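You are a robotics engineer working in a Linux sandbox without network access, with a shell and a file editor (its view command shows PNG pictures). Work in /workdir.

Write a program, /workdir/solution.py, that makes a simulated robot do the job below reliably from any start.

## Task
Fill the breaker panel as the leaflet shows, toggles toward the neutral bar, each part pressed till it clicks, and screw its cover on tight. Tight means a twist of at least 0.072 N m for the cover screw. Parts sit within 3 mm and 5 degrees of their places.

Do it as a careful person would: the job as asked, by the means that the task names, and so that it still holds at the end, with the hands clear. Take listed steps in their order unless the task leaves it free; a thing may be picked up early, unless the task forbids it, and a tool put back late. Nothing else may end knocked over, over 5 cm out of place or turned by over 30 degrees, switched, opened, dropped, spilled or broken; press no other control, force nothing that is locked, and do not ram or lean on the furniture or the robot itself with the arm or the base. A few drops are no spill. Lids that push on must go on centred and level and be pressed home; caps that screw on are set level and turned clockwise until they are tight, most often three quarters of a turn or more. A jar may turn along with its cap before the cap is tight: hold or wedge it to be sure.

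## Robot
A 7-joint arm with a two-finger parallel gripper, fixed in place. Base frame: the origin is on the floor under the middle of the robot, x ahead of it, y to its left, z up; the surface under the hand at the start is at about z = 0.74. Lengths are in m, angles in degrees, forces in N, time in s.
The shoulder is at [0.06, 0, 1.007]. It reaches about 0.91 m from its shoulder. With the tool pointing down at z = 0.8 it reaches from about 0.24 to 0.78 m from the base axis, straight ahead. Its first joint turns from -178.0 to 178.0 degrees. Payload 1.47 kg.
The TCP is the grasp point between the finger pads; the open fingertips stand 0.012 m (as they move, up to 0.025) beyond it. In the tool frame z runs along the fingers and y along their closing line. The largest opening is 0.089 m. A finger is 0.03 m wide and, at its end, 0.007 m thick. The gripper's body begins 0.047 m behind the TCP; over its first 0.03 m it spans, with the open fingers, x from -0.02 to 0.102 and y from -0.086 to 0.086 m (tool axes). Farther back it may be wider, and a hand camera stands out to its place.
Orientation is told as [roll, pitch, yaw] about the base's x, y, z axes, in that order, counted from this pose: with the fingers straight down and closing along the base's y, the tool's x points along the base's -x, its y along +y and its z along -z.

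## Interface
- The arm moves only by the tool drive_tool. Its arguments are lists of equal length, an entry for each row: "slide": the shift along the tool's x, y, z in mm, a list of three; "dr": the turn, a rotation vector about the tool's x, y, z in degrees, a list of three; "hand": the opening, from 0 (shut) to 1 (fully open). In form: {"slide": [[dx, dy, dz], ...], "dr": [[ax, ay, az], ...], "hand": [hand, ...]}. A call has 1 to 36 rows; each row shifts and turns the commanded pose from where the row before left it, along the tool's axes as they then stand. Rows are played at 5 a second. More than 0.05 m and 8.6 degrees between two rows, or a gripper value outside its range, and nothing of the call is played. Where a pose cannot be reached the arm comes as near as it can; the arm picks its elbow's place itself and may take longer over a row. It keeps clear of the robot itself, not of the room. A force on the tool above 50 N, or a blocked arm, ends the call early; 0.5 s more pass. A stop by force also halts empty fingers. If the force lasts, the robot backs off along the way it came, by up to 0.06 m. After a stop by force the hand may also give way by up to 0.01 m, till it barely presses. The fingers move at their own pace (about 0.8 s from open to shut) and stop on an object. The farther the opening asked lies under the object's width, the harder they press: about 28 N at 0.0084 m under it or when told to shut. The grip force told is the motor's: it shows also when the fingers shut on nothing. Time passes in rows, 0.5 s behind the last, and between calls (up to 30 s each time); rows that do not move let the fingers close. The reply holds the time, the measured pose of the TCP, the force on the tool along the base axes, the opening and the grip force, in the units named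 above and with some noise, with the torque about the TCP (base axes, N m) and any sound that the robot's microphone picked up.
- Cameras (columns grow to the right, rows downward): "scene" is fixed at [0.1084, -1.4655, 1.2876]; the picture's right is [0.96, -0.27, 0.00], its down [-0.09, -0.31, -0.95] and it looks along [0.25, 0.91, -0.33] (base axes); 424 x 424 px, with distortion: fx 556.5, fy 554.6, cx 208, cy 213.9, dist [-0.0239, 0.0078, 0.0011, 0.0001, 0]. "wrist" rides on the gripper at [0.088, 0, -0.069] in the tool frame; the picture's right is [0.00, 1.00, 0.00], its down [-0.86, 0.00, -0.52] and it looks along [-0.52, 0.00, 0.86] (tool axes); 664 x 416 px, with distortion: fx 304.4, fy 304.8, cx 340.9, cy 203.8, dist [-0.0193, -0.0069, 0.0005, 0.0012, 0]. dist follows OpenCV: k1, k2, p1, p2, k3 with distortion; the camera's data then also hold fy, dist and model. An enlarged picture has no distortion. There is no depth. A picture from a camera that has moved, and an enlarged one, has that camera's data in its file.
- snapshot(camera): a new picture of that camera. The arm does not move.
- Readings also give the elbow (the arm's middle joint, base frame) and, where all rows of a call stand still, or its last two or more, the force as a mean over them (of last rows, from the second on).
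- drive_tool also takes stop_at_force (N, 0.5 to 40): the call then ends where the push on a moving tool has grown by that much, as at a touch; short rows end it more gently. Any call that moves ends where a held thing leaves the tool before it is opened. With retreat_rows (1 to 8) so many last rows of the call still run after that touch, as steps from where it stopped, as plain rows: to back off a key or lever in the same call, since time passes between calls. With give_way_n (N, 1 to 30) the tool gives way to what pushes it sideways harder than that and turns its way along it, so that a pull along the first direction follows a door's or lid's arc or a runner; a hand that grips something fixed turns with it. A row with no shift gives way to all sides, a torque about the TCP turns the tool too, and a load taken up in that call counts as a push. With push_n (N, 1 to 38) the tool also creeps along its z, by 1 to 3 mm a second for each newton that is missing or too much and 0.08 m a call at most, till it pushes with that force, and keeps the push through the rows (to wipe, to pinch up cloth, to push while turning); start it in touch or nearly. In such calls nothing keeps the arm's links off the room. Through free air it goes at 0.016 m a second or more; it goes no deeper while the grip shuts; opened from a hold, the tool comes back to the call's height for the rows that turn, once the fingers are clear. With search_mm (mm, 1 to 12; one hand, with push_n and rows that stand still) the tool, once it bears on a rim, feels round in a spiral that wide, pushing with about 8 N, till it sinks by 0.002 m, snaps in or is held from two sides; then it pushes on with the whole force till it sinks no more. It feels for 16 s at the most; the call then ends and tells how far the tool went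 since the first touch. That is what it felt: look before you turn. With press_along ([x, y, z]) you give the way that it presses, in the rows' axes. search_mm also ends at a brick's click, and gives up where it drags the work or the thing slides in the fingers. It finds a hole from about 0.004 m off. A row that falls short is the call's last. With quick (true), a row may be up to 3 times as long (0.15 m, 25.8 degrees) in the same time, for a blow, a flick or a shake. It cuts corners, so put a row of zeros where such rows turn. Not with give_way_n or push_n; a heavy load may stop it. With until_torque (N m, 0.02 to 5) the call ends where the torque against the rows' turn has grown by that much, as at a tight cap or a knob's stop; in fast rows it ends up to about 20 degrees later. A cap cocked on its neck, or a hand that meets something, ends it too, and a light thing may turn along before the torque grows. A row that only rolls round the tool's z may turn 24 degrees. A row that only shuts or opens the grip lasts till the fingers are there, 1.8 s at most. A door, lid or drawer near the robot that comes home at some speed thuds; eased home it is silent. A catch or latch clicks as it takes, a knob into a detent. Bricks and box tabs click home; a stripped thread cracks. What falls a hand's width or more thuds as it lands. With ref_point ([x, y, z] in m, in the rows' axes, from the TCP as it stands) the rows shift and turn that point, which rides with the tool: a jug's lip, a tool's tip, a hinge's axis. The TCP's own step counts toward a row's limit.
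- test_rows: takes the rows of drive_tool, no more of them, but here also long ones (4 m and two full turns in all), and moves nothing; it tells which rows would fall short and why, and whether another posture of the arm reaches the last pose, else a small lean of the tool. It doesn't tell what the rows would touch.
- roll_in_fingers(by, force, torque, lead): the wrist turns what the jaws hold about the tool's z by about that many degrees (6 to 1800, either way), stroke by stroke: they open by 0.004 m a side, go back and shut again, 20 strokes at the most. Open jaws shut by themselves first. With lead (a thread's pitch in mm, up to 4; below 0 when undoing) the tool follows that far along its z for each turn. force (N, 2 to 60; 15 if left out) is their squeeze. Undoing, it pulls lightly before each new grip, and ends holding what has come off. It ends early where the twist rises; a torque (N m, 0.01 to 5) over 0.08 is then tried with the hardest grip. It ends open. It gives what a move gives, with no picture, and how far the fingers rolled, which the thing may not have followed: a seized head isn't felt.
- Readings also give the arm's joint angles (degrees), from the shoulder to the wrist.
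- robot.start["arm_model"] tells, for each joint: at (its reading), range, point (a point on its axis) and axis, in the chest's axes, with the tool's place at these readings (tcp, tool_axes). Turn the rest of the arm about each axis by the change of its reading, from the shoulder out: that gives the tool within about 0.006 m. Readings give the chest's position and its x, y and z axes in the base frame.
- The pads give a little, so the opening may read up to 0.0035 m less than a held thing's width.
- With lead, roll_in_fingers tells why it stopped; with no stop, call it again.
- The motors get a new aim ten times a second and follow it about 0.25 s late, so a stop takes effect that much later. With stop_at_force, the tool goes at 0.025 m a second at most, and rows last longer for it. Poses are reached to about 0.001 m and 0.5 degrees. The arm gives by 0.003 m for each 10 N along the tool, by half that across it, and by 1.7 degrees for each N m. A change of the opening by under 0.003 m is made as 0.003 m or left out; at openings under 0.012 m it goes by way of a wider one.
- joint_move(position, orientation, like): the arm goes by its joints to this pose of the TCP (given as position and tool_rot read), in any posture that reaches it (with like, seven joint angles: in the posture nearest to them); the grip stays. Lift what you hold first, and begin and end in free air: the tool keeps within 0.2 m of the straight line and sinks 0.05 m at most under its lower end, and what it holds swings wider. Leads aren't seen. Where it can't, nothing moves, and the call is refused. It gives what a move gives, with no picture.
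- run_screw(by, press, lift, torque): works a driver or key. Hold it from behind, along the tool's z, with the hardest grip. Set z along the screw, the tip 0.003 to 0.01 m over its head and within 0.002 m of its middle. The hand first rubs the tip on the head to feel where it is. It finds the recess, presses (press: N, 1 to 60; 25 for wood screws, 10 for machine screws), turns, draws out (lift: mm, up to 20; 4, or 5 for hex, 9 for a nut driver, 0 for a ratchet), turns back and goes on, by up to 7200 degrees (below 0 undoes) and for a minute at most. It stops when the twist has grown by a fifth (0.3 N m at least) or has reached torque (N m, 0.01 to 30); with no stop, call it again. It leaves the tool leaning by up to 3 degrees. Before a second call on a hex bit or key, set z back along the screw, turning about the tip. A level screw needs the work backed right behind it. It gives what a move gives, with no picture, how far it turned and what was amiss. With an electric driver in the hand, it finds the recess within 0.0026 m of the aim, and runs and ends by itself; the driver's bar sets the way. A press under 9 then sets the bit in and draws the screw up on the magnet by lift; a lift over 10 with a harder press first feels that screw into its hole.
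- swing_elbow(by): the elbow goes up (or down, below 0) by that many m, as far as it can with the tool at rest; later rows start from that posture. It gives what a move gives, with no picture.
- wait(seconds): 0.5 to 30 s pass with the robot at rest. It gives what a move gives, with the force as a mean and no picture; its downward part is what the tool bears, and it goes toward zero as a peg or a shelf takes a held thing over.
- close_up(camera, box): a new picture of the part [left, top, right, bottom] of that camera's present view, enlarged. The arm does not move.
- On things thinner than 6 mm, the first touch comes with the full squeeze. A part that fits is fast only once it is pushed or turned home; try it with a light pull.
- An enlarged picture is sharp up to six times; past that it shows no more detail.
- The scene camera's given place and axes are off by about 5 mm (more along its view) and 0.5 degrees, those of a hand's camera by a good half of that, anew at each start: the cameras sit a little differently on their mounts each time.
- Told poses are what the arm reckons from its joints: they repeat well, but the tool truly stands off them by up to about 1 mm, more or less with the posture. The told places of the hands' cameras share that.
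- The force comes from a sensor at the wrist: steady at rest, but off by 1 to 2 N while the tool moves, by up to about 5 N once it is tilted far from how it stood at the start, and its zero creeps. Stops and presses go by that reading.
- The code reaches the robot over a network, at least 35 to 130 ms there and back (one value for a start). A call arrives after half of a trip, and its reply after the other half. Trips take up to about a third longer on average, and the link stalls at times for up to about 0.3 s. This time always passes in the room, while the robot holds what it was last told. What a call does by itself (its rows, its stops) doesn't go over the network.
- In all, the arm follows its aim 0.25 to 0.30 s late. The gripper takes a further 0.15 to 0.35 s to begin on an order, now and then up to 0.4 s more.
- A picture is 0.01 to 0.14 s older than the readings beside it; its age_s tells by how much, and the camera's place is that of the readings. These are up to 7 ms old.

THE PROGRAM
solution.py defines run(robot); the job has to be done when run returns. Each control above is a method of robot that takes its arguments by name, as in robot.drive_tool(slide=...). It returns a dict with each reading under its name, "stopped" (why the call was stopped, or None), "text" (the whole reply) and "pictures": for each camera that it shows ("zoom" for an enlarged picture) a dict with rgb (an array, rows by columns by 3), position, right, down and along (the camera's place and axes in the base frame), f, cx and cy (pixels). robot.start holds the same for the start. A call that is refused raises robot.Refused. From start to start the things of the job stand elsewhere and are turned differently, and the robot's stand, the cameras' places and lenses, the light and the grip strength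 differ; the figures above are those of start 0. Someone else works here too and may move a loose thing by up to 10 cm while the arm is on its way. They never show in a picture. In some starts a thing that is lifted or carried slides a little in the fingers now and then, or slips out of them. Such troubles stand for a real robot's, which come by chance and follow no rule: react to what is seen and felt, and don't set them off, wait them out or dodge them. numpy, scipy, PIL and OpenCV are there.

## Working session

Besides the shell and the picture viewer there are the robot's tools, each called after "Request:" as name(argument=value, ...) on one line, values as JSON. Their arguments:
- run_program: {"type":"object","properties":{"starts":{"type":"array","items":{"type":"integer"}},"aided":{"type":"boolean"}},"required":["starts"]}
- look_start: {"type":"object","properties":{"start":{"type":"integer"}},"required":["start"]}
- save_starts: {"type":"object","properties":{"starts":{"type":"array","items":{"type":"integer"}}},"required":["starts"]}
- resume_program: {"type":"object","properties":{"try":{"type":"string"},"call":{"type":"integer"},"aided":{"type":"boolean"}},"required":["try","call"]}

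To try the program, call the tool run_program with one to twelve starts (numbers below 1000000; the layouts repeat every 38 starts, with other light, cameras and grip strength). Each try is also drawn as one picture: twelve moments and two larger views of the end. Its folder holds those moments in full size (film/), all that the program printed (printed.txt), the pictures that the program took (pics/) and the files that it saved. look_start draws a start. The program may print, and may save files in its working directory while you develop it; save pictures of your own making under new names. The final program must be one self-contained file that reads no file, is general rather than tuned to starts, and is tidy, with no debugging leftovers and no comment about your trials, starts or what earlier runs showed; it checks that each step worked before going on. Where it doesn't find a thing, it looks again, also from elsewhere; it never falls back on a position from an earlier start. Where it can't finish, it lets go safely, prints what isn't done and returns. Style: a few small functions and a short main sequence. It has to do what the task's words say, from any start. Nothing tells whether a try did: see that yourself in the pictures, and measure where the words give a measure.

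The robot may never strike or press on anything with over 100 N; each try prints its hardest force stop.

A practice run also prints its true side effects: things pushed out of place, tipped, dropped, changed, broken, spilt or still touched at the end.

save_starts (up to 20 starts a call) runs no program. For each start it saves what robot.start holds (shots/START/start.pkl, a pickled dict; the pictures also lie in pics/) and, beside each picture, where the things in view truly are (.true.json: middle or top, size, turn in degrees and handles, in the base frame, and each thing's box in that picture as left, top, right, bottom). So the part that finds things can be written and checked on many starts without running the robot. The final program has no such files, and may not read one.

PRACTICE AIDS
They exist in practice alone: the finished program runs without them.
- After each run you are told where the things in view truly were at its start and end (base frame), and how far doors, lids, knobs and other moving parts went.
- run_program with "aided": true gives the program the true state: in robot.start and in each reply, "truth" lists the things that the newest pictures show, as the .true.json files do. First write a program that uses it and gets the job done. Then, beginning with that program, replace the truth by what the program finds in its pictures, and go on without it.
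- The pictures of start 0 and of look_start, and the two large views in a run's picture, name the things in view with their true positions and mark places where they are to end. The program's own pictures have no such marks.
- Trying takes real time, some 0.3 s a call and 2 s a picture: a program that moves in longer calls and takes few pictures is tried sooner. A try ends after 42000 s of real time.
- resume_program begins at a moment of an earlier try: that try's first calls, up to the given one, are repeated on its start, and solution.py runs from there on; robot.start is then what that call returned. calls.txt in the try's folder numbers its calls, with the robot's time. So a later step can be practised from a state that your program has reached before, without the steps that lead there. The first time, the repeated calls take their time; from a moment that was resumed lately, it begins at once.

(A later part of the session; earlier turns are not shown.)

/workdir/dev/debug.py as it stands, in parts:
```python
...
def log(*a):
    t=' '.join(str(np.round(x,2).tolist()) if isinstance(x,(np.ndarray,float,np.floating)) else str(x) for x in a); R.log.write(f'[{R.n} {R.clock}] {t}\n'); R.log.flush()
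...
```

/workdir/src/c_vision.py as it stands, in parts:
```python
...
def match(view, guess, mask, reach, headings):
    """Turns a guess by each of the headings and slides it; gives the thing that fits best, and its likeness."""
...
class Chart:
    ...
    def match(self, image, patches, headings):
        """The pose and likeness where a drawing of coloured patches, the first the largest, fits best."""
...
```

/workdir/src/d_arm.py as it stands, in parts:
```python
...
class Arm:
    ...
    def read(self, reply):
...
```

Request:
run_program(starts=[152,159,123,202,204,194,198,213,215,203])

```text
start 152: the program ran to its end; ended at 2647 s after 1222 calls; force stops 0; side effects: none; picture: runs/059_start152/film.png
truly, at the start (base frame, m): panel cover middle [0.521, 0.219, 0.75], turned 71.0 degrees; fifteen amp breaker middle [0.463, -0.371, 0.752], turned 20.0 degrees; twenty amp breaker middle [0.658, -0.102, 0.752], turned -25.0 degrees; thirty amp breaker middle [0.609, -0.637, 0.752], turned -41.0 degrees; blank filler middle [0.411, -0.581, 0.752], turned -123.0 degrees; twenty amp breaker middle [0.337, -0.219, 0.752], turned 91.0 degrees; fifteen amp breaker middle [0.364, -0.097, 0.752], turned 52.0 degrees; twenty amp breaker middle [0.664, -0.237, 0.752], turned -109.0 degrees; neutral bar middle [0.702, 0.13, 0.746], turned -94.0 degrees; cover screw middle [0.569, -0.298, 0.743], turned -3.0 degrees; cover screw middle [0.344, -0.341, 0.743], turned 116.0 degrees; cross screwdriver middle [0.642, -0.418, 0.755], turned -108.0 degrees
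truly, at the end (base frame, m): panel cover middle [0.51, -0.13, 0.802], turned -90.0 degrees; fifteen amp breaker middle [0.535, -0.054, 0.782], turned -90.0 degrees; twenty amp breaker middle [0.535, -0.155, 0.782], turned -90.0 degrees; thirty amp breaker middle [0.535, -0.105, 0.782], turned -90.0 degrees; blank filler middle [0.535, -0.13, 0.777], turned 90.0 degrees; twenty amp breaker middle [0.535, -0.079, 0.782], turned -90.0 degrees; fifteen amp breaker middle [0.535, -0.181, 0.782], turned -90.0 degrees; twenty amp breaker middle [0.535, -0.206, 0.782], turned -90.0 degrees; cover screw middle [0.535, -0.021, 0.79], turned 100.0 degrees; cover screw middle [0.535, -0.239, 0.79], turned -109.0 degrees; cross screwdriver middle [0.642, -0.418, 0.755], turned -108.0 degrees; breaker panel leaflet middle [0.842, -0.043, 0.873], turned -88.0 degrees
Trouble: the bar part has slipped out.
Trouble: the blue part has slipped out.
Trouble: the blue part is not where it was.
Trouble: the blue part has slipped out.
Trouble: the red part has slipped out.
Trouble: the red part has slipped out.
Trouble: the red part has slipped out.
Trouble: no blue part is in sight.
Trouble: something is in the way to the blue part.
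Trouble: no blue part is in sight.
Trouble: no blue part is in sight.
Trouble: the red part has shifted in the fingers.
Trouble: the red part has slipped out.
The panel is filled and closed.

start 159: the program ran to its end; ended at 1856 s after 904 calls; force stops 0; side effects: none; picture: runs/059_start159/film.png
truly, at the start (base frame, m): panel cover middle [0.135, 0.647, 0.75], turned 169.0 degrees; fifteen amp breaker middle [0.824, 0.152, 0.752], turned -114.0 degrees; twenty amp breaker middle [0.243, 0.31, 0.752], turned -161.0 degrees; thirty amp breaker middle [0.467, 0.209, 0.752], turned -151.0 degrees; blank filler middle [0.707, 0.003, 0.752], turned 59.0 degrees; twenty amp breaker middle [0.536, 0.14, 0.752], turned 137.0 degrees; fifteen amp breaker middle [0.505, 0.017, 0.752], turned 15.0 degrees; twenty amp breaker middle [0.412, 0.105, 0.752], turned 114.0 degrees; neutral bar middle [0.424, 0.602, 0.746], turned -22.0 degrees; cover screw middle [0.674, 0.097, 0.743], turned -124.0 degrees; cover screw middle [0.526, 0.301, 0.743], turned -28.0 degrees; breaker panel leaflet middle [0.649, 0.591, 0.873], turned -43.0 degrees; cross screwdriver middle [0.666, 0.322, 0.755], turned -51.0 degrees
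truly, at the end (base frame, m): panel cover middle [0.381, 0.411, 0.802], turned -45.0 degrees; fifteen amp breaker middle [0.436, 0.392, 0.782], turned -45.0 degrees; twenty amp breaker middle [0.364, 0.464, 0.782], turned -45.0 degrees; thirty amp breaker middle [0.382, 0.446, 0.782], turned -45.0 degrees; blank filler middle [0.4, 0.428, 0.777], turned 135.0 degrees; twenty amp breaker middle [0.453, 0.374, 0.782], turned -45.0 degrees; fifteen amp breaker middle [0.346, 0.482, 0.782], turned -45.0 degrees; twenty amp breaker middle [0.418, 0.41, 0.782], turned -45.0 degrees; cover screw middle [0.477, 0.351, 0.79], turned -74.0 degrees; cover screw middle [0.323, 0.505, 0.79], turned 133.0 degrees; cross screwdriver middle [0.666, 0.322, 0.755], turned -51.0 degrees; breaker panel leaflet middle [0.649, 0.591, 0.873], turned -43.0 degrees
Trouble: the red part is not where it was.
The panel is filled and closed.

start 123: the program ran to its end; ended at 1800 s after 869 calls; force stops 0; side effects: none; picture: runs/059_start123/film.png
truly, at the start (base frame, m): panel cover middle [0.453, 0.23, 0.75], turned -179.0 degrees; fifteen amp breaker middle [0.624, -0.488, 0.752], turned 89.0 degrees; twenty amp breaker middle [0.347, 0.041, 0.752], turned 47.0 degrees; thirty amp breaker middle [0.401, -0.44, 0.752], turned 23.0 degrees; blank filler middle [0.493, -0.224, 0.77], turned -93.0 degrees; twenty amp breaker middle [0.334, -0.432, 0.752], turned 103.0 degrees; fifteen amp breaker middle [0.33, -0.081, 0.752], turned 108.0 degrees; twenty amp breaker middle [0.671, -0.021, 0.752], turned -144.0 degrees; neutral bar middle [0.656, 0.196, 0.746], turned -163.0 degrees; cover screw middle [0.659, -0.231, 0.744], turned -164.0 degrees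; cover screw middle [0.352, -0.196, 0.743], turned -169.0 degrees; cross screwdriver middle [0.596, -0.289, 0.755], turned -86.0 degrees
truly, at the end (base frame, m): panel cover middle [0.51, -0.029, 0.802], turned -90.0 degrees; fifteen amp breaker middle [0.535, -0.081, 0.782], turned -90.0 degrees; twenty amp breaker middle [0.535, 0.021, 0.782], turned -90.0 degrees; thirty amp breaker middle [0.535, -0.005, 0.782], turned -90.0 degrees; blank filler middle [0.535, -0.03, 0.777], turned -90.0 degrees; twenty amp breaker middle [0.535, -0.055, 0.782], turned -90.0 degrees; fifteen amp breaker middle [0.535, 0.046, 0.782], turned -90.0 degrees; twenty amp breaker middle [0.535, -0.106, 0.782], turned -90.0 degrees; cover screw middle [0.535, -0.139, 0.79], turned -118.0 degrees; cover screw middle [0.535, 0.079, 0.79], turned 99.0 degrees; cross screwdriver middle [0.596, -0.289, 0.755], turned -86.0 degrees; breaker panel leaflet middle [0.843, -0.093, 0.873], turned -94.0 degrees
The panel is filled and closed.

start 202: the program ran to its end; ended at 2271 s after 1115 calls; force stops 0; side effects: none; picture: runs/059_start202/film.png
truly, at the start (base frame, m): panel cover middle [0.229, 0.689, 0.75], turned -30.0 degrees; fifteen amp breaker middle [0.354, 0.339, 0.752], turned 23.0 degrees; twenty amp breaker middle [0.643, 0.299, 0.752], turned -91.0 degrees; thirty amp breaker middle [0.831, 0.098, 0.752], turned 158.0 degrees; blank filler middle [0.52, 0.207, 0.752], turned -35.0 degrees; twenty amp breaker middle [0.717, -0.006, 0.752], turned -1.0 degrees; fifteen amp breaker middle [0.601, 0.112, 0.752], turned 109.0 degrees; twenty amp breaker middle [0.417, 0.248, 0.752], turned 29.0 degrees; neutral bar middle [0.489, 0.638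, 0.746], turned -175.0 degrees; cover screw middle [0.67, 0.184, 0.743], turned 145.0 degrees
truly, at the end (base frame, m): panel cover middle [0.488, 0.446, 0.802], turned -45.0 degrees; fifteen amp breaker middle [0.452, 0.517, 0.782], turned -45.0 degrees; twenty amp breaker middle [0.524, 0.445, 0.782], turned -45.0 degrees; thirty amp breaker middle [0.488, 0.481, 0.782], turned -45.0 degrees; blank filler middle [0.506, 0.463, 0.777], turned 135.0 degrees; twenty amp breaker middle [0.56, 0.409, 0.782], turned -45.0 degrees; fifteen amp breaker middle [0.542, 0.427, 0.782], turned -45.0 degrees; twenty amp breaker middle [0.47, 0.499, 0.782], turned -45.0 degrees; cover screw middle [0.429, 0.54, 0.79], turned 126.0 degrees; cover screw middle [0.583, 0.386, 0.79], turned -63.0 degrees; cross screwdriver middle [0.737, 0.408, 0.755], turned -34.0 degrees; breaker panel leaflet middle [0.674, 0.691, 0.873], turned -43.0 degrees
Trouble: the screw part could not be gripped where it lay.
Trouble: the screw part could not be gripped where it lay.
Trouble: the bar part has slipped out.
Trouble: the green part has slipped out.
Trouble: the red part has slipped out.
The panel is filled and closed.

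start 204: the program ran to its end; ended at 2094 s after 982 calls; force stops 0; side effects: none; picture: runs/059_start204/film.png
truly, at the start (base frame, m): panel cover middle [0.419, 0.232, 0.75], turned 174.0 degrees; fifteen amp breaker middle [0.287, -0.204, 0.752], turned 124.0 degrees; twenty amp breaker middle [0.29, -0.08, 0.752], turned 30.0 degrees; thirty amp breaker middle [0.397, -0.448, 0.776], turned -176.0 degrees; blank filler middle [0.423, -0.36, 0.752], turned 91.0 degrees; twenty amp breaker middle [0.277, -0.465, 0.752], turned -122.0 degrees; fifteen amp breaker middle [0.299, -0.267, 0.752], turned -97.0 degrees; twenty amp breaker middle [0.424, -0.664, 0.752], turned 111.0 degrees; neutral bar middle [0.589, 0.07, 0.746], turned 93.0 degrees; cover screw middle [0.497, -0.183, 0.749], turned 108.0 degrees; cover screw middle [0.324, -0.346, 0.743], turned -59.0 degrees; breaker panel leaflet middle [0.721, -0.123, 0.873], turned -90.0 degrees
truly, at the end (base frame, m): panel cover middle [0.46, -0.13, 0.802], turned -90.0 degrees; fifteen amp breaker middle [0.485, -0.054, 0.782], turned -90.0 degrees; twenty amp breaker middle [0.485, -0.079, 0.782], turned -90.0 degrees; thirty amp breaker middle [0.485, -0.105, 0.782], turned -90.0 degrees; blank filler middle [0.485, -0.13, 0.777], turned 90.0 degrees; twenty amp breaker middle [0.485, -0.155, 0.782], turned -90.0 degrees; fifteen amp breaker middle [0.485, -0.181, 0.782], turned -90.0 degrees; twenty amp breaker middle [0.485, -0.206, 0.782], turned -90.0 degrees; cover screw middle [0.485, -0.021, 0.79], turned -148.0 degrees; cover screw middle [0.485, -0.239, 0.79], turned -154.0 degrees; cross screwdriver middle [0.574, -0.42, 0.755], turned -83.0 degrees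; breaker panel leaflet middle [0.721, -0.123, 0.873], turned -90.0 degrees
Trouble: the screw part could not be gripped where it lay.
Trouble: the blue part is held the wrong way round.
The panel is filled and closed.

start 194: the program ran to its end; ended at 3007 s after 1538 calls; force stops 0; side effects: none; picture: runs/059_start194/film.png
truly, at the start (base frame, m): panel cover middle [0.448, 0.37, 0.75], turned 30.0 degrees; fifteen amp breaker middle [0.413, -0.287, 0.752], turned -85.0 degrees; twenty amp breaker middle [0.29, -0.027, 0.752], turned -16.0 degrees; thirty amp breaker middle [0.294, -0.152, 0.752], turned -11.0 degrees; blank filler middle [0.508, -0.543, 0.752], turned 108.0 degrees; twenty amp breaker middle [0.296, -0.435, 0.752], turned -75.0 degrees; fifteen amp breaker middle [0.63, -0.523, 0.752], turned -77.0 degrees; twenty amp breaker middle [0.61, -0.168, 0.752], turned 14.0 degrees; neutral bar middle [0.586, 0.107, 0.746], turned 112.0 degrees; cover screw middle [0.27, -0.262, 0.743], turned 159.0 degrees; cover screw middle [0.528, -0.189, 0.747], turned -66.0 degrees
truly, at the end (base frame, m): panel cover middle [0.46, -0.081, 0.802], turned -90.0 degrees; fifteen amp breaker middle [0.485, -0.004, 0.782], turned -90.0 degrees; twenty amp breaker middle [0.485, -0.029, 0.783], turned -90.0 degrees; thirty amp breaker middle [0.485, -0.055, 0.782], turned -90.0 degrees; blank filler middle [0.485, -0.08, 0.777], turned -90.0 degrees; twenty amp breaker middle [0.485, -0.105, 0.782], turned -90.0 degrees; fifteen amp breaker middle [0.485, -0.131, 0.782], turned -90.0 degrees; twenty amp breaker middle [0.485, -0.156, 0.782], turned -90.0 degrees; cover screw middle [0.485, -0.189, 0.79], turned -91.0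 degrees; cover screw middle [0.485, 0.029, 0.79], turned 125.0 degrees; cross screwdriver middle [0.615, -0.336, 0.755], turned -86.0 degrees; breaker panel leaflet middle [0.78, -0.008, 0.873], turned -94.0 degrees
Trouble: the screw part could not be gripped where it lay.
Trouble: the fingers missed the screw part.
Trouble: the screw part could not be gripped where it lay.
Trouble: the bar part is not where it was.
Trouble: the screw does not stand in its hole.
Trouble: the screw part could not be gripped where it lay.
Trouble: the screw does not stand in its hole.
Trouble: the screw part could not be gripped where it lay.
Trouble: no screw part is in sight.
Trouble: no screw part is in sight.
The panel is filled and closed.

start 198: the program ran to its end; ended at 1948 s after 948 calls; force stops 1, the hardest at 50 N; side effects: none; picture: runs/059_start198/film.png
truly, at the start (base frame, m): panel cover middle [0.659, 0.361, 0.75], turned -82.0 degrees; fifteen amp breaker middle [0.675, -0.058, 0.752], turned -27.0 degrees; twenty amp breaker middle [0.322, -0.317, 0.752], turned 14.0 degrees; thirty amp breaker middle [0.381, -0.473, 0.752], turned 62.0 degrees; blank filler middle [0.379, -0.16, 0.752], turned -158.0 degrees; twenty amp breaker middle [0.483, -0.324, 0.752], turned -13.0 degrees; fifteen amp breaker middle [0.332, -0.064, 0.752], turned 2.0 degrees; twenty amp breaker middle [0.356, 0.048, 0.776], turned -153.0 degrees; neutral bar middle [0.592, 0.169, 0.746], turned 154.0 degrees; cover screw middle [0.462, -0.186, 0.743], turned -84.0 degrees; cover screw middle [0.493, -0.034, 0.748], turned -26.0 degrees; breaker panel leaflet middle [0.835, -0.052, 0.873], turned -91.0 degrees
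truly, at the end (base frame, m): panel cover middle [0.51, -0.031, 0.802], turned -90.0 degrees; fifteen amp breaker middle [0.535, -0.081, 0.782], turned -90.0 degrees; twenty amp breaker middle [0.535, -0.055, 0.782], turned -90.0 degrees; thirty amp breaker middle [0.535, -0.005, 0.782], turned -90.0 degrees; blank filler middle [0.535, -0.03, 0.777], turned 90.0 degrees; twenty amp breaker middle [0.535, -0.106, 0.782], turned -90.0 degrees; fifteen amp breaker middle [0.535, 0.046, 0.782], turned -90.0 degrees; twenty amp breaker middle [0.535, 0.021, 0.782], turned -90.0 degrees; cover screw middle [0.535, -0.139, 0.79], turned -88.0 degrees; cover screw middle [0.535, 0.079, 0.79], turned 96.0 degrees; cross screwdriver middle [0.672, -0.338, 0.755], turned -88.0 degrees; breaker panel leaflet middle [0.835, -0.052, 0.873], turned -91.0 degrees
Trouble: the green part is not where it was.
Trouble: the white part has slipped out.
The panel is filled and closed.

start 213: the program ran to its end; ended at 2197 s after 1031 calls; force stops 0; side effects: none; picture: runs/059_start213/film.png
truly, at the start (base frame, m): panel cover middle [0.129, 0.577, 0.75], turned -129.0 degrees; fifteen amp breaker middle [0.415, 0.181, 0.752], turned -127.0 degrees; twenty amp breaker middle [0.566, 0.212, 0.752], turned -119.0 degrees; thirty amp breaker middle [0.567, 0.034, 0.752], turned 171.0 degrees; blank filler middle [0.317, 0.263, 0.752], turned -177.0 degrees; twenty amp breaker middle [0.761, 0.07, 0.752], turned -118.0 degrees; fifteen amp breaker middle [0.57, 0.434, 0.752], turned 119.0 degrees; twenty amp breaker middle [0.524, 0.152, 0.752], turned -127.0 degrees; neutral bar middle [0.273, 0.74, 0.746], turned 131.0 degrees; cover screw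 middle [0.521, 0.32, 0.743], turned -47.0 degrees; cover screw middle [0.585, -0.067, 0.743], turned 178.0 degrees
truly, at the end (base frame, m): panel cover middle [0.381, 0.411, 0.802], turned -45.0 degrees; fifteen amp breaker middle [0.346, 0.482, 0.782], turned -45.0 degrees; twenty amp breaker middle [0.418, 0.41, 0.782], turned -45.0 degrees; thirty amp breaker middle [0.382, 0.446, 0.782], turned -45.0 degrees; blank filler middle [0.4, 0.428, 0.777], turned -45.0 degrees; twenty amp breaker middle [0.453, 0.374, 0.782], turned -45.0 degrees; fifteen amp breaker middle [0.436, 0.392, 0.782], turned -45.0 degrees; twenty amp breaker middle [0.364, 0.464, 0.782], turned -45.0 degrees; cover screw middle [0.477, 0.351, 0.79], turned -42.0 degrees; cover screw middle [0.323, 0.505, 0.79], turned 161.0 degrees; cross screwdriver middle [0.719, 0.316, 0.755], turned -33.0 degrees; breaker panel leaflet middle [0.633, 0.629, 0.873], turned -43.0 degrees
Trouble: the bar part could not be gripped where it lay.
Trouble: the bar part could not be gripped where it lay.
Trouble: the bar part could not be gripped where it lay.
Trouble: the screw part could not be gripped where it lay.
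The panel is filled and closed.

start 215: the program ran to its end; ended at 1480 s after 641 calls; force stops 0; side effects: panel slot0 on the floor; picture: runs/059_start215/film.png
truly, at the start (base frame, m): panel cover middle [0.416, 0.224, 0.75], turned 13.0 degrees; fifteen amp breaker middle [0.668, -0.299, 0.752], turned -11.0 degrees; twenty amp breaker middle [0.669, -0.183, 0.752], turned -138.0 degrees; thirty amp breaker middle [0.366, -0.014, 0.776], turned -37.0 degrees; blank filler middle [0.485, -0.313, 0.752], turned 153.0 degrees; twenty amp breaker middle [0.414, -0.6, 0.752], turned -119.0 degrees; fifteen amp breaker middle [0.381, -0.439, 0.752], turned 34.0 degrees; twenty amp breaker middle [0.343, -0.256, 0.752], turned 65.0 degrees; neutral bar middle [0.66, 0.085, 0.746], turned -37.0 degrees; cover screw middle [0.678, -0.393, 0.744], turned -149.0 degrees; cover screw middle [0.659, -0.521, 0.744], turned 148.0 degrees; cross screwdriver middle [0.61, -0.37, 0.755], turned -90.0 degrees
truly, at the end (base frame, m): panel cover middle [0.416, 0.224, 0.75], turned 13.0 degrees; twenty amp breaker middle [0.535, -0.105, 0.782], turned -90.0 degrees; thirty amp breaker middle [0.535, -0.055, 0.782], turned -90.0 degrees; blank filler middle [0.535, -0.08, 0.777], turned -90.0 degrees; twenty amp breaker middle [0.414, -0.6, 0.752], turned -119.0 degrees; fifteen amp breaker middle [0.535, -0.004, 0.782], turned -90.0 degrees; twenty amp breaker middle [0.535, -0.029, 0.782], turned -90.0 degrees; neutral bar middle [0.457, -0.08, 0.768], turned 90.0 degrees; cover screw middle [0.678, -0.393, 0.744], turned -149.0 degrees; cover screw middle [0.659, -0.521, 0.744], turned 148.0 degrees; breaker panel leaflet middle [0.842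, -0.112, 0.873], turned -92.0 degrees; cross screwdriver middle [0.61, -0.37, 0.755], turned -90.0 degrees
Trouble: the blue part has slipped out.
Trouble: the red part has slipped out.
Trouble: something is in the way of the blue part.
Trouble: the blue part has slipped out.
Trouble: no blue part is in sight.
Trouble: no blue part is in sight.
Trouble: no blue part is in sight.
Trouble: no blue part is in sight.
Trouble: no blue part is in sight.
Trouble: no blue part is in sight.
Trouble: no blue part is in sight.
Trouble: no blue part is in sight.
Trouble: no blue part is in sight.
Trouble: no blue part is in sight.
Trouble: no blue part is in sight.
Trouble: no blue part is in sight.
Not done: part 6 of the row; part 7 of the row; the cover; setting the left screw; setting the right screw; tightening the left screw; tightening the right screw

start 203: the program ran to its end; ended at 1892 s after 896 calls; force stops 0; side effects: none; picture: runs/059_start203/film.png
truly, at the start (base frame, m): panel cover middle [0.11, 0.619, 0.75], turned 117.0 degrees; fifteen amp breaker middle [0.517, 0.081, 0.752], turned -32.0 degrees; twenty amp breaker middle [0.279, 0.324, 0.752], turned 45.0 degrees; thirty amp breaker middle [0.588, -0.028, 0.752], turned 59.0 degrees; blank filler middle [0.38, 0.209, 0.752], turned -172.0 degrees; twenty amp breaker middle [0.619, 0.191, 0.752], turned -171.0 degrees; fifteen amp breaker middle [0.808, 0.06, 0.752], turned 82.0 degrees; twenty amp breaker middle [0.48, 0.192, 0.752], turned -45.0 degrees; neutral bar middle [0.399, 0.722, 0.746], turned 88.0 degrees; cover screw middle [0.628, 0.03, 0.743], turned -172.0 degrees; cover screw middle [0.601, 0.05, 0.743], turned -121.0 degrees; breaker panel leaflet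 middle [0.641, 0.562, 0.873], turned -44.0 degrees; cross screwdriver middle [0.678, 0.277, 0.755], turned -56.0 degrees
truly, at the end (base frame, m): panel cover middle [0.417, 0.375, 0.802], turned -45.0 degrees; fifteen amp breaker middle [0.381, 0.446, 0.782], turned -45.0 degrees; twenty amp breaker middle [0.399, 0.428, 0.782], turned -45.0 degrees; thirty amp breaker middle [0.417, 0.41, 0.782], turned -45.0 degrees; blank filler middle [0.435, 0.392, 0.777], turned 135.0 degrees; twenty amp breaker middle [0.489, 0.338, 0.782], turned -45.0 degrees; fifteen amp breaker middle [0.471, 0.356, 0.782], turned -45.0 degrees; twenty amp breaker middle [0.453, 0.374, 0.782], turned -45.0 degrees; cover screw middle [0.512, 0.315, 0.79], turned -41.0 degrees; cover screw middle [0.358, 0.469, 0.79], turned 159.0 degrees; cross screwdriver middle [0.678, 0.277, 0.755], turned -56.0 degrees; breaker panel leaflet middle [0.641, 0.562, 0.873], turned -44.0 degrees
The panel is filled and closed.
```

```bash
cd /workdir; L=runs/059_start215/log.txt; n=$(grep -n "something is in the way of the blue" $L | head -1 | cut -d: -f1); sed -n $((n-16)),$((n+14))p $L | dev/F 200
```

```text
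  309 626.6 drive2  [535.0, -110.2, 816.3] [0.0, 0.2, 90.1] F[-0.06, -0.1, 0.25] w50.4 
  310 628.5 drive6  [535.0, -109.7, 891.2] [-0.1, 0.2, 90.1] F[0.2, -0.2, 0.0] w50.4 
[310 628.5] STEP fit_breaker blue -50.8
  311 630.2 joint0  [668.0, -239.3, 908.4] [0.3, 17.9, 90.1] F[0.4, 0.3, 0.0] w50.4 
[312 630.2] locate blue [668.7, -299.3, 752.2] up [0.0, -1.0, 0.0] 
[312 630.2] next_move blue [669.0, -299.0, 752.0] w 72 play 12.0 flaw 3.5 slant 30.0 -> 60.0 [430.0, -320.0, 775.0] cpu 0.27
  313 633.0 drive2  [668.4, -239.2, 909.2] [0.2, 18.0, 90.1] F[0.22, -0.15, -0.09] w84.4 
  314 635.3 joint0  [641.3, -293.9, 830.5] [0.0, -29.9, -11.3] F[-0.5, -0.5, -0.1] w84.4 
[315 635.3] fit take blue q 0.87 [0.4, 0.4, 0.0, -0.0, 0.0, 0.1]
  316 640.4 drive16 {'saf': 5} [679.6, -301.0, 765.1] [0.1, -29.9, -11.3] F[-0.4, -0.5, -0.1] w84.4 
  317 642.3 drive2  [679.5, -301.2, 765.1] [0.1, -29.9, -11.3] F[-0.24, -0.66, -0.04] w72.0 
  319 651.1 drive36  [417.7, -320.5, 805.7] [0.2, 0.0, 126.4] F[0.1, -0.4, -1.4] w72.0 
  320 654.9 drive15  [416.7, -320.2, 805.7] [0.4, 60.1, -179.9] F[-2.1, -1.5, 2.4] w72.0 
[320 654.9] glide True cpu 0.94
[321 654.9] fit check_load blue q 0.6 [0.7, -0.1, -3.7, 0.0, 7.8, -0.0]
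  322 657.2 drive7 {'saf': 5} [417.2, -319.9, 805.8] [0.5, 59.4, -179.8] F[-1.3, -1.4, 1.0] w72.0 ['stopped in row 3
[322 657.2] put TROUBLE something is in the way of the blue part
  323 659.3 drive7  [417.1, -320.0, 874.1] [0.5, 59.4, -179.8] F[-1.3, -1.0, -1.0] w72.0 
  324 661.6 joint0  [406.0, -310.4, 991.3] [0.5, 59.2, -179.6] F[-0.9, -0.9, -0.7] w72.0 
   refused joint_move it found no way there; nothing moved
  325 663.8 joint0  [-31.1, -452.1, 845.5] [-9.9, -2.2, 134.9] F[0.2, -1.3, -1.2] w72.0 
  326 665.8 joint0  [-225.8, -225.9, 1265.1] [6.2, 5.0, 89.8] F[-0.2, -0.4, -1.4] w72.0 
  327 667.9 joint0  [-55.5, -410.2, 1164.7] [4.4, -3.7, 87.3] F[6.1, -3.5, -3.6] w50.0 ['heard: thud', 'stopped: the held thing left the tool; the commanded pose is']
[327 667.9] recover TROUBLE the blue part has slipped out
  328 668.9 drive2  [-67.5, -404.6, 1171.1] [5.1, -3.2, 85.8] F[-0.26, -0.26, -0.01] w0.0 
  329 673.0 joint0  [353.7, 270.5, 1076.1] [0.1, 18.1, 180.0] F[-0.5, -0.3, 0.4] w0.0 
  331 674.9 joint0  [615.4, 269.9, 1075.5] [0.2, 17.8, -179.8] F[-0.4, -0.8, -0.3] w0.0 
  333 677.6 joint0  [615.1, -109.0, 1076.2] [-0.2, 18.1, -179.8] F[-0.3, -0.9, 0.5] w0.0 
  335 680.3 joint0  [358.0, -130.5, 1076.0] [0.0, 18.4, -160.2] F[-0.2, -1.0, -0.4] w0.0 
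  337 683.1 joint0  [355.3, -489.2, 1075.9] [0.2, 18.1, -179.6] F[-0.2, -0.5, 0.3] w0.0 
  339 685.3 joint0  [562.1, -449.0, 1058.7] [8.4, 27.2, -176.5] F[-0.3, -0.9, 0.7] w0.0 
```

View /workdir/runs/059_start215/film.png

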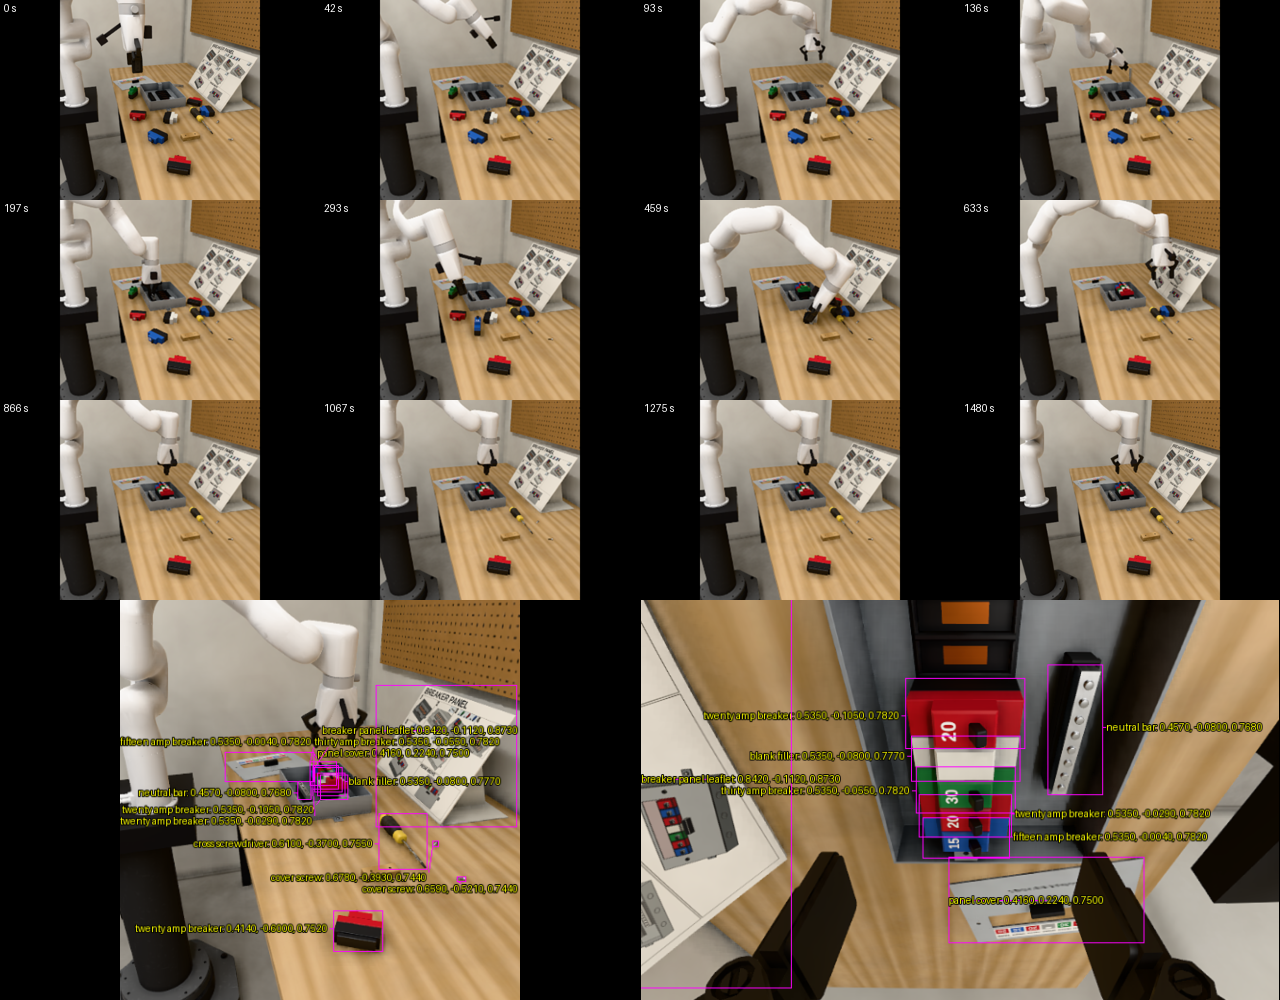

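```bash
cd /workdir && L=runs/059_start215/log.txt; grep -E "^  (317|319|320|323|324|325|326|327) " $L | sed -E 's/ F\[.* w/ w/' | cut -c1-150; python3 - <<'E'
import glob,re
tot=0;sw=[]
for f in sorted(glob.glob('runs/05[1249]_*/log.txt')+glob.glob('runs/049_*/log.txt')):
    L=open(f).read().split('\n'); prev=''
    for i,l in enumerate(L):
        m=re.match(r'  (\d+) \S+ (\w+) .*?(\[[^\]]*\]) (\[[^\]]*\]) F.* w([\d.]+) J(\[[^\]]*\])',l)
        if 'glide True' in l: tot+=1
        if m and m[2].startswith('joint'):
            # held if last drive2 closed
            k=i; held=False
            for k in range(i-1,max(0,i-60),-1):
                if re.search(r'\] fit take',L[k]): held=True; break
                if re.search(r'STEP|locate|survey|next_move|slipped|missed|not where|in the way to|screw_near|screws_on',L[k]): break
            if held and float(m[5])>3: sw.append((f[5:-8],int(m[1]),eval(m[3]),float(m[5])))
print(tot,len(sw))
last=None
for s in sw:
    if last and last[0]==s[0] and s[1]-last[1]<4: print('',[round(x) for x in s[2]],end='')
    else: print('\n',s[0],s[1],'w',s[3],[round(x) for x in s[2]],end='')
    last=s
E
```

```text
  317 642.3 drive2  [679.5, -301.2, 765.1] [0.1, -29.9, -11.3] w72.0 J[-35, 45, 10, 100, 15, 7, 148] 
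  319 651.1 drive36  [417.7, -320.5, 805.7] [0.2, 0.0, 126.4] w72.0 J[-83, 22, 42, 125, -22, 41, 28] 
  320 654.9 drive15  [416.7, -320.2, 805.7] [0.4, 60.1, -179.9] w72.0 J[-133, 66, 62, 148, -36, -11, -59] 
  323 659.3 drive7  [417.1, -320.0, 874.1] [0.5, 59.4, -179.8] w72.0 J[-142, 60, 75, 150, -34, -4, -51] 
  324 661.6 joint0  [406.0, -310.4, 991.3] [0.5, 59.2, -179.6] w72.0 J[-158, 60, 101, 151, -29, 12, -41] 
  325 663.8 joint0  [-31.1, -452.1, 845.5] [-9.9, -2.2, 134.9] w72.0 J[-146, 20, 46, 118, -13, 58, -48] 
  326 665.8 joint0  [-225.8, -225.9, 1265.1] [6.2, 5.0, 89.8] w72.0 J[-137, -17, -3, 86, -1, 103, -50] 
  327 667.9 joint0  [-55.5, -410.2, 1164.7] [4.4, -3.7, 87.3] w50.0 J[-109, -5, 6, 89, -4, 98, -11] ['heard: thud', 'stopped: the held thing left the 
1066 539

 049_start77 234 w 72.1 [634, 115, 856] [615, -49, 853]
 049_start77 239 w 38.1 [637, 112, 870] [674, 120, 845]
 049_start77 378 w 72.1 [575, 31, 853]
 049_start77 412 w 72.1 [562, 30, 903] [575, 31, 853]
 049_start77 595 w 20.8 [563, 54, 837] [494, 80, 864] [492, 80, 802] [494, 81, 864] [563, 106, 837]
 049_start77 615 w 20.8 [572, 53, 838] [495, 57, 803] [555, 103, 838]
 049_start77 636 w 14.9 [353, 445, 889] [405, 399, 880] [431, 375, 879]
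 049_start77 670 w 20.8 [588, 81, 836] [593, 35, 836]
 049_start77 692 w 14.9 [381, 174, 1264] [525, 200, 993] [577, 222, 880] [561, 255, 880]
 049_start78 399 w 14.8 [418, -63, 1266] [589, -46, 993] [668, -54, 879] [665, -89, 879]
 049_start78 437 w 14.8 [454, -288, 886] [506, -238, 879] [522, -206, 880]
 049_start82 553 w 14.8 [516, -2, 994] [520, -2, 879] [519, -38, 880]
 049_start82 587 w 20.7 [433, -349, 837] [400, -382, 837]
 049_start82 617 w 88.7 [536, -119, 909] [475, -21, 916] [476, -239, 917] [429, -169, 882] [535, -20, 978] [536, -140, 909]
 049_start82 654 w 14.8 [463, -295, 970] [514, -248, 879] [530, -215, 879]
 049_start83 320 w 72.0 [582, -8, 1000] [416, -400, 865] [135, -357, 1266] [655, -9, 853]
 049_start83 479 w 20.9 [462, 194, 837] [481, 151, 837]
 049_start83 500 w 14.8 [277, 452, 994] [299, 499, 880] [331, 482, 880]
 049_start83 534 w 20.9 [481, 151, 836] [463, 194, 836]
 049_start83 553 w 14.8 [326, 249, 1266] [446, 301, 993] [478, 327, 880] [454, 355, 880]
 049_start85 228 w 38.2 [420, -283, 883]
 049_start85 437 w 72.0 [357, 581, 855] [235, 569, 812] [257, 442, 822] [380, 382, 980] [412, 420, 853]
 049_start85 487 w 72.0 [420, -386, 868] [423, -360, 912] [413, -289, 974] [419, -294, 841]
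 049_start85 536 w 42.8 [407, -285, 868]
 049_start85 564 w 72.0 [472, -409, 883] [447, -376, 923] [414, -289, 974] [419, -293, 840]
 049_start85 632 w 72.0 [355, 628, 932] [223, 686, 1076] [168, 348, 1265] [381, 382, 979] [413, 420, 853]
 049_start85 711 w 14.8 [514, 94, 925] [517, 96, 879] [523, 60, 879]
 049_start85 761 w 14.8 [414, -85, 1265] [501, -148, 993] [516, -152, 879] [526, -117, 879]
 049_start86 455 w 38.0 [444, -222, 885]
 049_start86 557 w 14.8 [470, 143, 926] [465, 142, 879] [477, 107, 880]
 049_start86 600 w 14.8 [467, -104, 879] [475, -68, 879]
 049_start87 385 w 72.0 [498, -206, 981] [529, -220, 854]
 049_start87 550 w 21.2 [444, -190, 837] [422, -231, 836]
 049_start87 572 w 14.8 [511, 141, 926] [516, 142, 880] [526, 107, 880]
 049_start87 609 w 14.8 [507, -101, 994] [516, -103, 880] [523, -66, 880]
 049_start89 359 w 38.0 [706, 235, 919] [735, 317, 965] [714, 403, 996] [494, 333, 905]
 049_start89 465 w 14.9 [310, 428, 993] [334, 468, 880] [365, 449, 880]
 049_start89 515 w 14.9 [347, 225, 1265] [474, 269, 993] [511, 292, 880] [490, 322, 880]
 049_start91 603 w 14.8 [513, 95, 925] [516, 96, 880] [523, 59, 880]
 049_start91 641 w 14.8 [516, -153, 880] [526, -119, 880]
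 049_start94 420 w 14.8 [476, 46, 925] [469, 46, 880] [470, 10, 879]
 049_start94 472 w 14.8 [475, -274, 888] [464, -200, 880] [479, -166, 880]
 051_start20 104 w 12.2 [551, 24, 873] [564, -8, 880] [566, 100, 847]
 051_start20 472 w 14.8 [470, -1, 879] [469, -37, 880]
 051_start20 509 w 14.8 [386, -164, 1265] [453, -242, 994] [463, -249, 879] [481, -216, 879]
 051_start21 71 w 16.0 [425, 433, 976] [127, 408, 902]
 051_start21 446 w 14.8 [244, 476, 994] [265, 533, 879] [299, 519, 880]
 051_start21 602 w 14.8 [444, 362, 880] [418, 387, 880]
 051_start23 83 w 15.8 [168, 346, 880]
 051_start23 440 w 20.9 [481, 150, 837] [463, 194, 837]
 051_start23 460 w 14.8 [276, 452, 993] [299, 499, 878] [331, 481, 879]
 051_start23 535 w 20.9 [493, 152, 839] [429, 130, 802] [475, 203, 838]
 051_start23 557 w 14.8 [326, 250, 1264] [445, 302, 993] [477, 327, 878] [453, 356, 879]
 051_start24 67 w 12.0 [540, 438, 900] [577, 473, 849]
 051_start24 513 w 20.8 [376, -330, 837] [340, -361, 837]
 051_start24 534 w 14.9 [517, 141, 878] [526, 106, 879]
 051_start24 567 w 20.8 [401, -249, 836] [426, -210, 836]
 051_start24 587 w 14.4 [507, -103, 994] [516, -105, 878] [523, -69, 879]
 051_start25 406 w 21.3 [430, -289, 837] [400, -325, 836]
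 051_start25 425 w 14.7 [516, 46, 925] [518, 47, 879] [521, 11, 880]
 051_start25 493 w 21.3 [406, -334, 838] [374, -266, 803] [443, -297, 837]
 051_start25 514 w 14.7 [404, -118, 1265] [493, -192, 993] [514, -200, 879] [527, -167, 880]
 051_start26 404 w 72.0 [421, -386, 868] [422, -361, 913] [413, -289, 974] [419, -294, 840]
 051_start27 500 w 20.6 [547, 119, 837] [555, 73, 836]
 051_start27 521 w 14.7 [360, 420, 925] [370, 434, 878] [398, 411, 879]
 051_start27 555 w 20.6 [546, 119, 837] [555, 74, 836]
 051_start27 574 w 14.7 [532, 177, 970] [335, -239, 1265] [542, 255, 879] [524, 288, 880]
 051_start92 109 w 72.0 [294, 248, 853]
 051_start92 513 w 14.8 [311, 428, 994] [334, 467, 880] [364, 447, 880]
 051_start92 553 w 14.8 [346, 226, 1265] [472, 270, 993] [509, 293, 879] [488, 324, 879]
 051_start95 53 w 16.1 [627, 333, 840] [622, 358, 851] [589, 454, 902]
 051_start95 115 w 71.9 [308, -441, 1000] [-127, -489, 854] [-230, -220, 1265] [335, -491, 853]
 051_start95 154 w 71.9 [314, 229, 853]
 051_start95 191 w 71.9 [512, -480, 853]
 051_start95 301 w 71.9 [298, -240, 843]
 051_start95 470 w 20.8 [482, -233, 836] [503, -191, 837]
 051_start95 489 w 14.9 [468, 144, 924] [465, 142, 879] [475, 107, 879]
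 051_start95 523 w 20.8 [409, -230, 837] [381, -266, 837]
 051_start95 542 w 14.9 [472, -104, 924] [466, -103, 878] [474, -67, 878]
 052_start115 475 w 20.8 [608, 81, 837] [613, 35, 836]
 052_start115 500 w 14.8 [378, 369, 993] [405, 399, 879] [431, 373, 878]
 052_start115 534 w 20.8 [548, 100, 837] [554, 54, 836]
 052_start115 553 w 14.8 [380, 173, 1265] [525, 199, 994] [576, 222, 879] [561, 255, 879]
 052_start121 358 w 71.9 [582, -8, 1000] [417, -397, 864] [135, -356, 1265] [656, -8, 852]
 052_start121 499 w 20.8 [463, 194, 837] [481, 151, 836]
 052_start121 519 w 14.9 [236, 532, 861] [234, 526, 875] [232, 522, 881]
 052_start121 526 w 14.9 [331, 483, 879]
 052_start121 557 w 20.8 [481, 151, 837] [463, 193, 836]
 052_start121 577 w 14.9 [325, 249, 1265] [445, 302, 993] [476, 327, 879] [453, 355, 879]
 052_start123 101 w 71.9 [414, -289, 973] [419, -294, 840]
 052_start123 290 w 71.9 [420, -386, 868] [423, -361, 912] [414, -288, 974] [419, -293, 840]
 052_start123 332 w 71.9 [356, 627, 932] [222, 686, 1078] [168, 348, 1266] [381, 382, 980] [413, 420, 853]
 052_start123 407 w 20.9 [429, -250, 836] [400, -287, 837]
 052_start123 418 w 8.8 [341, -232, 1265] [498, -122, 1053] [535, 99, 892]
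 052_start123 429 w 14.7 [509, 92, 993] [517, 94, 879] [523, 58, 879]
 052_start130 470 w 14.7 [310, 426, 994] [333, 466, 880] [364, 446, 880]
 052_start130 504 w 20.9 [504, 157, 836] [518, 112, 836]
 052_start130 533 w 14.7 [475, 267, 994] [511, 291, 880] [490, 322, 879]
 052_start133 222 w 71.8 [298, -240, 844]
 052_start133 398 w 14.8 [468, 144, 926] [464, 142, 881] [475, 107, 882]
 052_start133 432 w 20.9 [445, -208, 837] [420, -250, 837]
 052_start133 451 w 14.8 [480, -180, 970] [465, -105, 881] [473, -69, 881]
 052_start58 441 w 14.8 [494, 72, 970] [307, 349, 885] [154, 433, 1056] [78, 417, 1165]
 052_start58 449 w 14.8 [469, -37, 879]
 052_start58 498 w 14.8 [444, -317, 887] [460, -244, 925] [462, -247, 879] [481, -214, 879]
 052_start59 590 w 14.8 [242, 477, 993] [264, 534, 879] [297, 519, 880]
 052_start59 627 w 14.8 [415, 336, 993] [444, 363, 879] [418, 388, 879]
 052_start60 479 w 38.1 [745, -183, 1063] [796, -101, 1197] [784, 16, 1287] [424, 23, 1264] [572, 32, 1005] [635, 36, 906]
 052_start60 612 w 14.8 [544, 209, 994] [614, 240, 879] [628, 205, 879]
 052_start60 646 w 20.7 [505, -138, 836] [517, -93, 836]
 052_start60 665 w 14.8 [423, 27, 1266] [565, -7, 993] [619, -8, 879] [619, 29, 880]
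 052_start62 674 w 14.7 [510, 141, 925] [516, 144, 880] [525, 108, 880]
 052_start62 717 w 14.7 [507, -103, 994] [517, -106, 879] [524, -70, 880]
 054_start103 471 w 14.7 [298, 276, 1266] [346, 400, 993] [371, 434, 879] [399, 411, 879]
 054_start103 506 w 20.8 [547, 120, 837] [555, 74, 837]
 054_start103 528 w 14.7 [564, 190, 888] [525, 247, 925] [544, 256, 879] [525, 287, 879]
 054_start123 101 w 71.9 [414, -289, 974] [419, -294, 841]
 054_start123 336 w 71.9 [420, -385, 868] [422, -361, 913] [414, -288, 974] [419, -293, 840]
 054_start123 378 w 71.9 [356, 628, 935] [223, 686, 1080] [167, 349, 1265] [380, 383, 980] [412, 420, 853]
 054_start123 453 w 20.9 [428, -250, 837] [401, -287, 836]
 054_start123 464 w 8.8 [342, -231, 1266] [498, -121, 1054] [535, 100, 892]
 054_start123 475 w 14.7 [508, 91, 993] [516, 94, 878] [523, 58, 879]
 054_start123 509 w 20.9 [428, -250, 836] [401, -287, 836]
 054_start123 528 w 14.7 [414, -84, 1265] [502, -146, 993] [517, -151, 879] [526, -116, 879]
 054_start152 69 w 12.8 [635, 80, 848]
 054_start155 413 w 20.8 [442, 212, 836] [462, 170, 837]
 054_start155 433 w 14.8 [196, 550, 887] [257, 510, 925] [266, 533, 880] [299, 518, 879]
 054_start155 496 w 20.8 [468, 173, 838] [392, 212, 803] [458, 224, 838]
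 054_start155 517 w 14.8 [487, 312, 893] [443, 363, 879] [417, 389, 879]
 054_start157 411 w 14.9 [310, 427, 994] [333, 466, 880] [364, 447, 880]
 054_start157 449 w 14.9 [520, 224, 970] [511, 292, 880] [490, 322, 880]
 054_start168 417 w 15.0 [312, 427, 994] [335, 467, 880] [365, 447, 879]
 054_start168 454 w 15.0 [346, 225, 1265] [474, 268, 994] [510, 291, 879] [488, 321, 880]
 054_start169 369 w 72.1 [350, -328, 840]
 054_start169 562 w 14.5 [515, 114, 973] [94, 364, 1265] [519, 47, 879] [521, 11, 879]
 054_start169 600 w 14.8 [492, -266, 888] [506, -196, 925] [514, -200, 880] [528, -166, 880]
 054_start64 396 w 72.0 [420, -310, 853] [427, -337, 840]
 054_start64 599 w 12.0 [478, 366, 848]
 054_start64 674 w 14.8 [513, 94, 925] [516, 94, 879] [522, 60, 880]
 054_start64 720 w 88.7 [534, -18, 909] [474, 80, 916] [476, -140, 916] [427, -69, 882] [534, 78, 978] [535, -41, 909]
 054_start64 756 w 14.8 [414, -85, 1265] [502, -148, 993] [515, -152, 879] [526, -118, 879]
 054_start98 499 w 15.0 [550, 285, 886] [585, 228, 925] [614, 240, 879] [627, 206, 880]
 054_start98 538 w 15.0 [424, 28, 1265] [565, -6, 994] [621, -8, 880] [620, 29, 879]
 059_start123 327 w 71.9 [356, 627, 933] [224, 686, 1079] [168, 348, 1266] [381, 382, 980] [412, 420, 853]
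 059_start123 402 w 20.9 [400, -286, 837] [428, -249, 836]
 059_start123 424 w 14.7 [514, 93, 924] [518, 93, 879] [523, 58, 879]
 059_start123 458 w 20.9 [400, -287, 836] [428, -250, 836]
 059_start123 482 w 14.7 [415, -84, 1265] [501, -147, 992] [515, -151, 878] [526, -116, 878]
 059_start152 778 w 20.8 [420, -383, 836] [453, -350, 836]
 059_start152 797 w 14.8 [518, -2, 925] [521, -2, 880] [518, -39, 880]
 059_start152 838 w 14.8 [464, -295, 970] [514, -249, 880] [530, -216, 880]
 059_start159 446 w 20.8 [463, 194, 837] [481, 151, 836]
 059_start159 466 w 14.7 [277, 453, 994] [299, 500, 878] [331, 484, 880]
 059_start159 500 w 20.8 [481, 151, 837] [464, 194, 837]
 059_start159 519 w 14.7 [325, 250, 1265] [445, 303, 993] [476, 327, 879] [452, 354, 879]
 059_start194 600 w 20.7 [462, 151, 836] [442, 193, 836]
 059_start194 629 w 14.8 [488, 47, 993] [469, 44, 878] [471, 8, 879]
 059_start194 663 w 20.7 [373, -289, 836] [340, -322, 836]
 059_start194 716 w 14.8 [464, -202, 924] [465, -202, 879] [480, -169, 879]
 059_start194 824 w 20.7 [366, -333, 838] [348, -272, 817] [405, -298, 838]
 059_start194 852 w 14.4 [463, -202, 924] [463, -202, 878] [478, -168, 879]
 059_start194 871 w 88.7 [485, -71, 908] [425, 28, 916] [425, -193, 916] [405, -127, 900] [485, 25, 978] [485, -94, 908]
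 059_start194 1010 w 20.7 [346, -333, 838] [326, -272, 818] [384, -297, 837]
 059_start194 1061 w 14.8 [463, -201, 993] [463, -202, 879] [478, -169, 879]
 059_start198 476 w 20.8 [422, 230, 837] [444, 190, 837]
 059_start198 504 w 14.7 [509, 92, 994] [517, 94, 879] [523, 58, 879]
 059_start198 538 w 20.8 [400, -287, 837] [429, -250, 836]
 059_start198 558 w 14.7 [415, -85, 1265] [501, -147, 993] [516, -152, 878] [526, -117, 879]
 059_start202 618 w 20.8 [266, 534, 837] [222, 549, 837]
 059_start202 641 w 14.8 [325, 545, 918] [315, 520, 949] [282, 289, 1266] [354, 458, 993] [405, 538, 878] [435, 518, 878]
 059_start202 678 w 20.8 [600, 171, 836] [584, 216, 836]
 059_start202 716 w 14.8 [340, 233, 1265] [505, 310, 992] [581, 363, 879] [560, 392, 879]
 059_start203 385 w 38.1 [707, 233, 916] [736, 312, 965] [716, 399, 995] [495, 333, 906]
 059_start203 448 w 20.7 [518, 112, 837] [505, 157, 837]
 059_start203 470 w 15.0 [311, 427, 993] [334, 466, 879] [365, 447, 880]
 059_start203 508 w 15.0 [346, 225, 1265] [474, 268, 993] [510, 292, 880] [490, 322, 880]
 059_start204 194 w 38.0 [374, 55, 886]
 059_start204 510 w 14.7 [488, 72, 887] [471, -2, 880] [470, -38, 879]
 059_start204 558 w 14.7 [454, -240, 994] [463, -246, 879] [481, -214, 879]
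 059_start213 170 w 16.0 [119, 523, 896] [-20, 480, 869] [175, 395, 994] [164, 358, 880]
 059_start213 533 w 14.8 [277, 453, 994] [298, 500, 880] [331, 482, 879]
 059_start213 610 w 20.8 [494, 154, 838] [418, 150, 803] [474, 202, 838]
 059_start213 631 w 14.8 [325, 249, 1265] [445, 302, 992] [477, 328, 879] [453, 355, 880]
 059_start215 324 w 72.0 [406, -310, 991] [-31, -452, 846] [-226, -226, 1265] [-56, -410, 1165]
```

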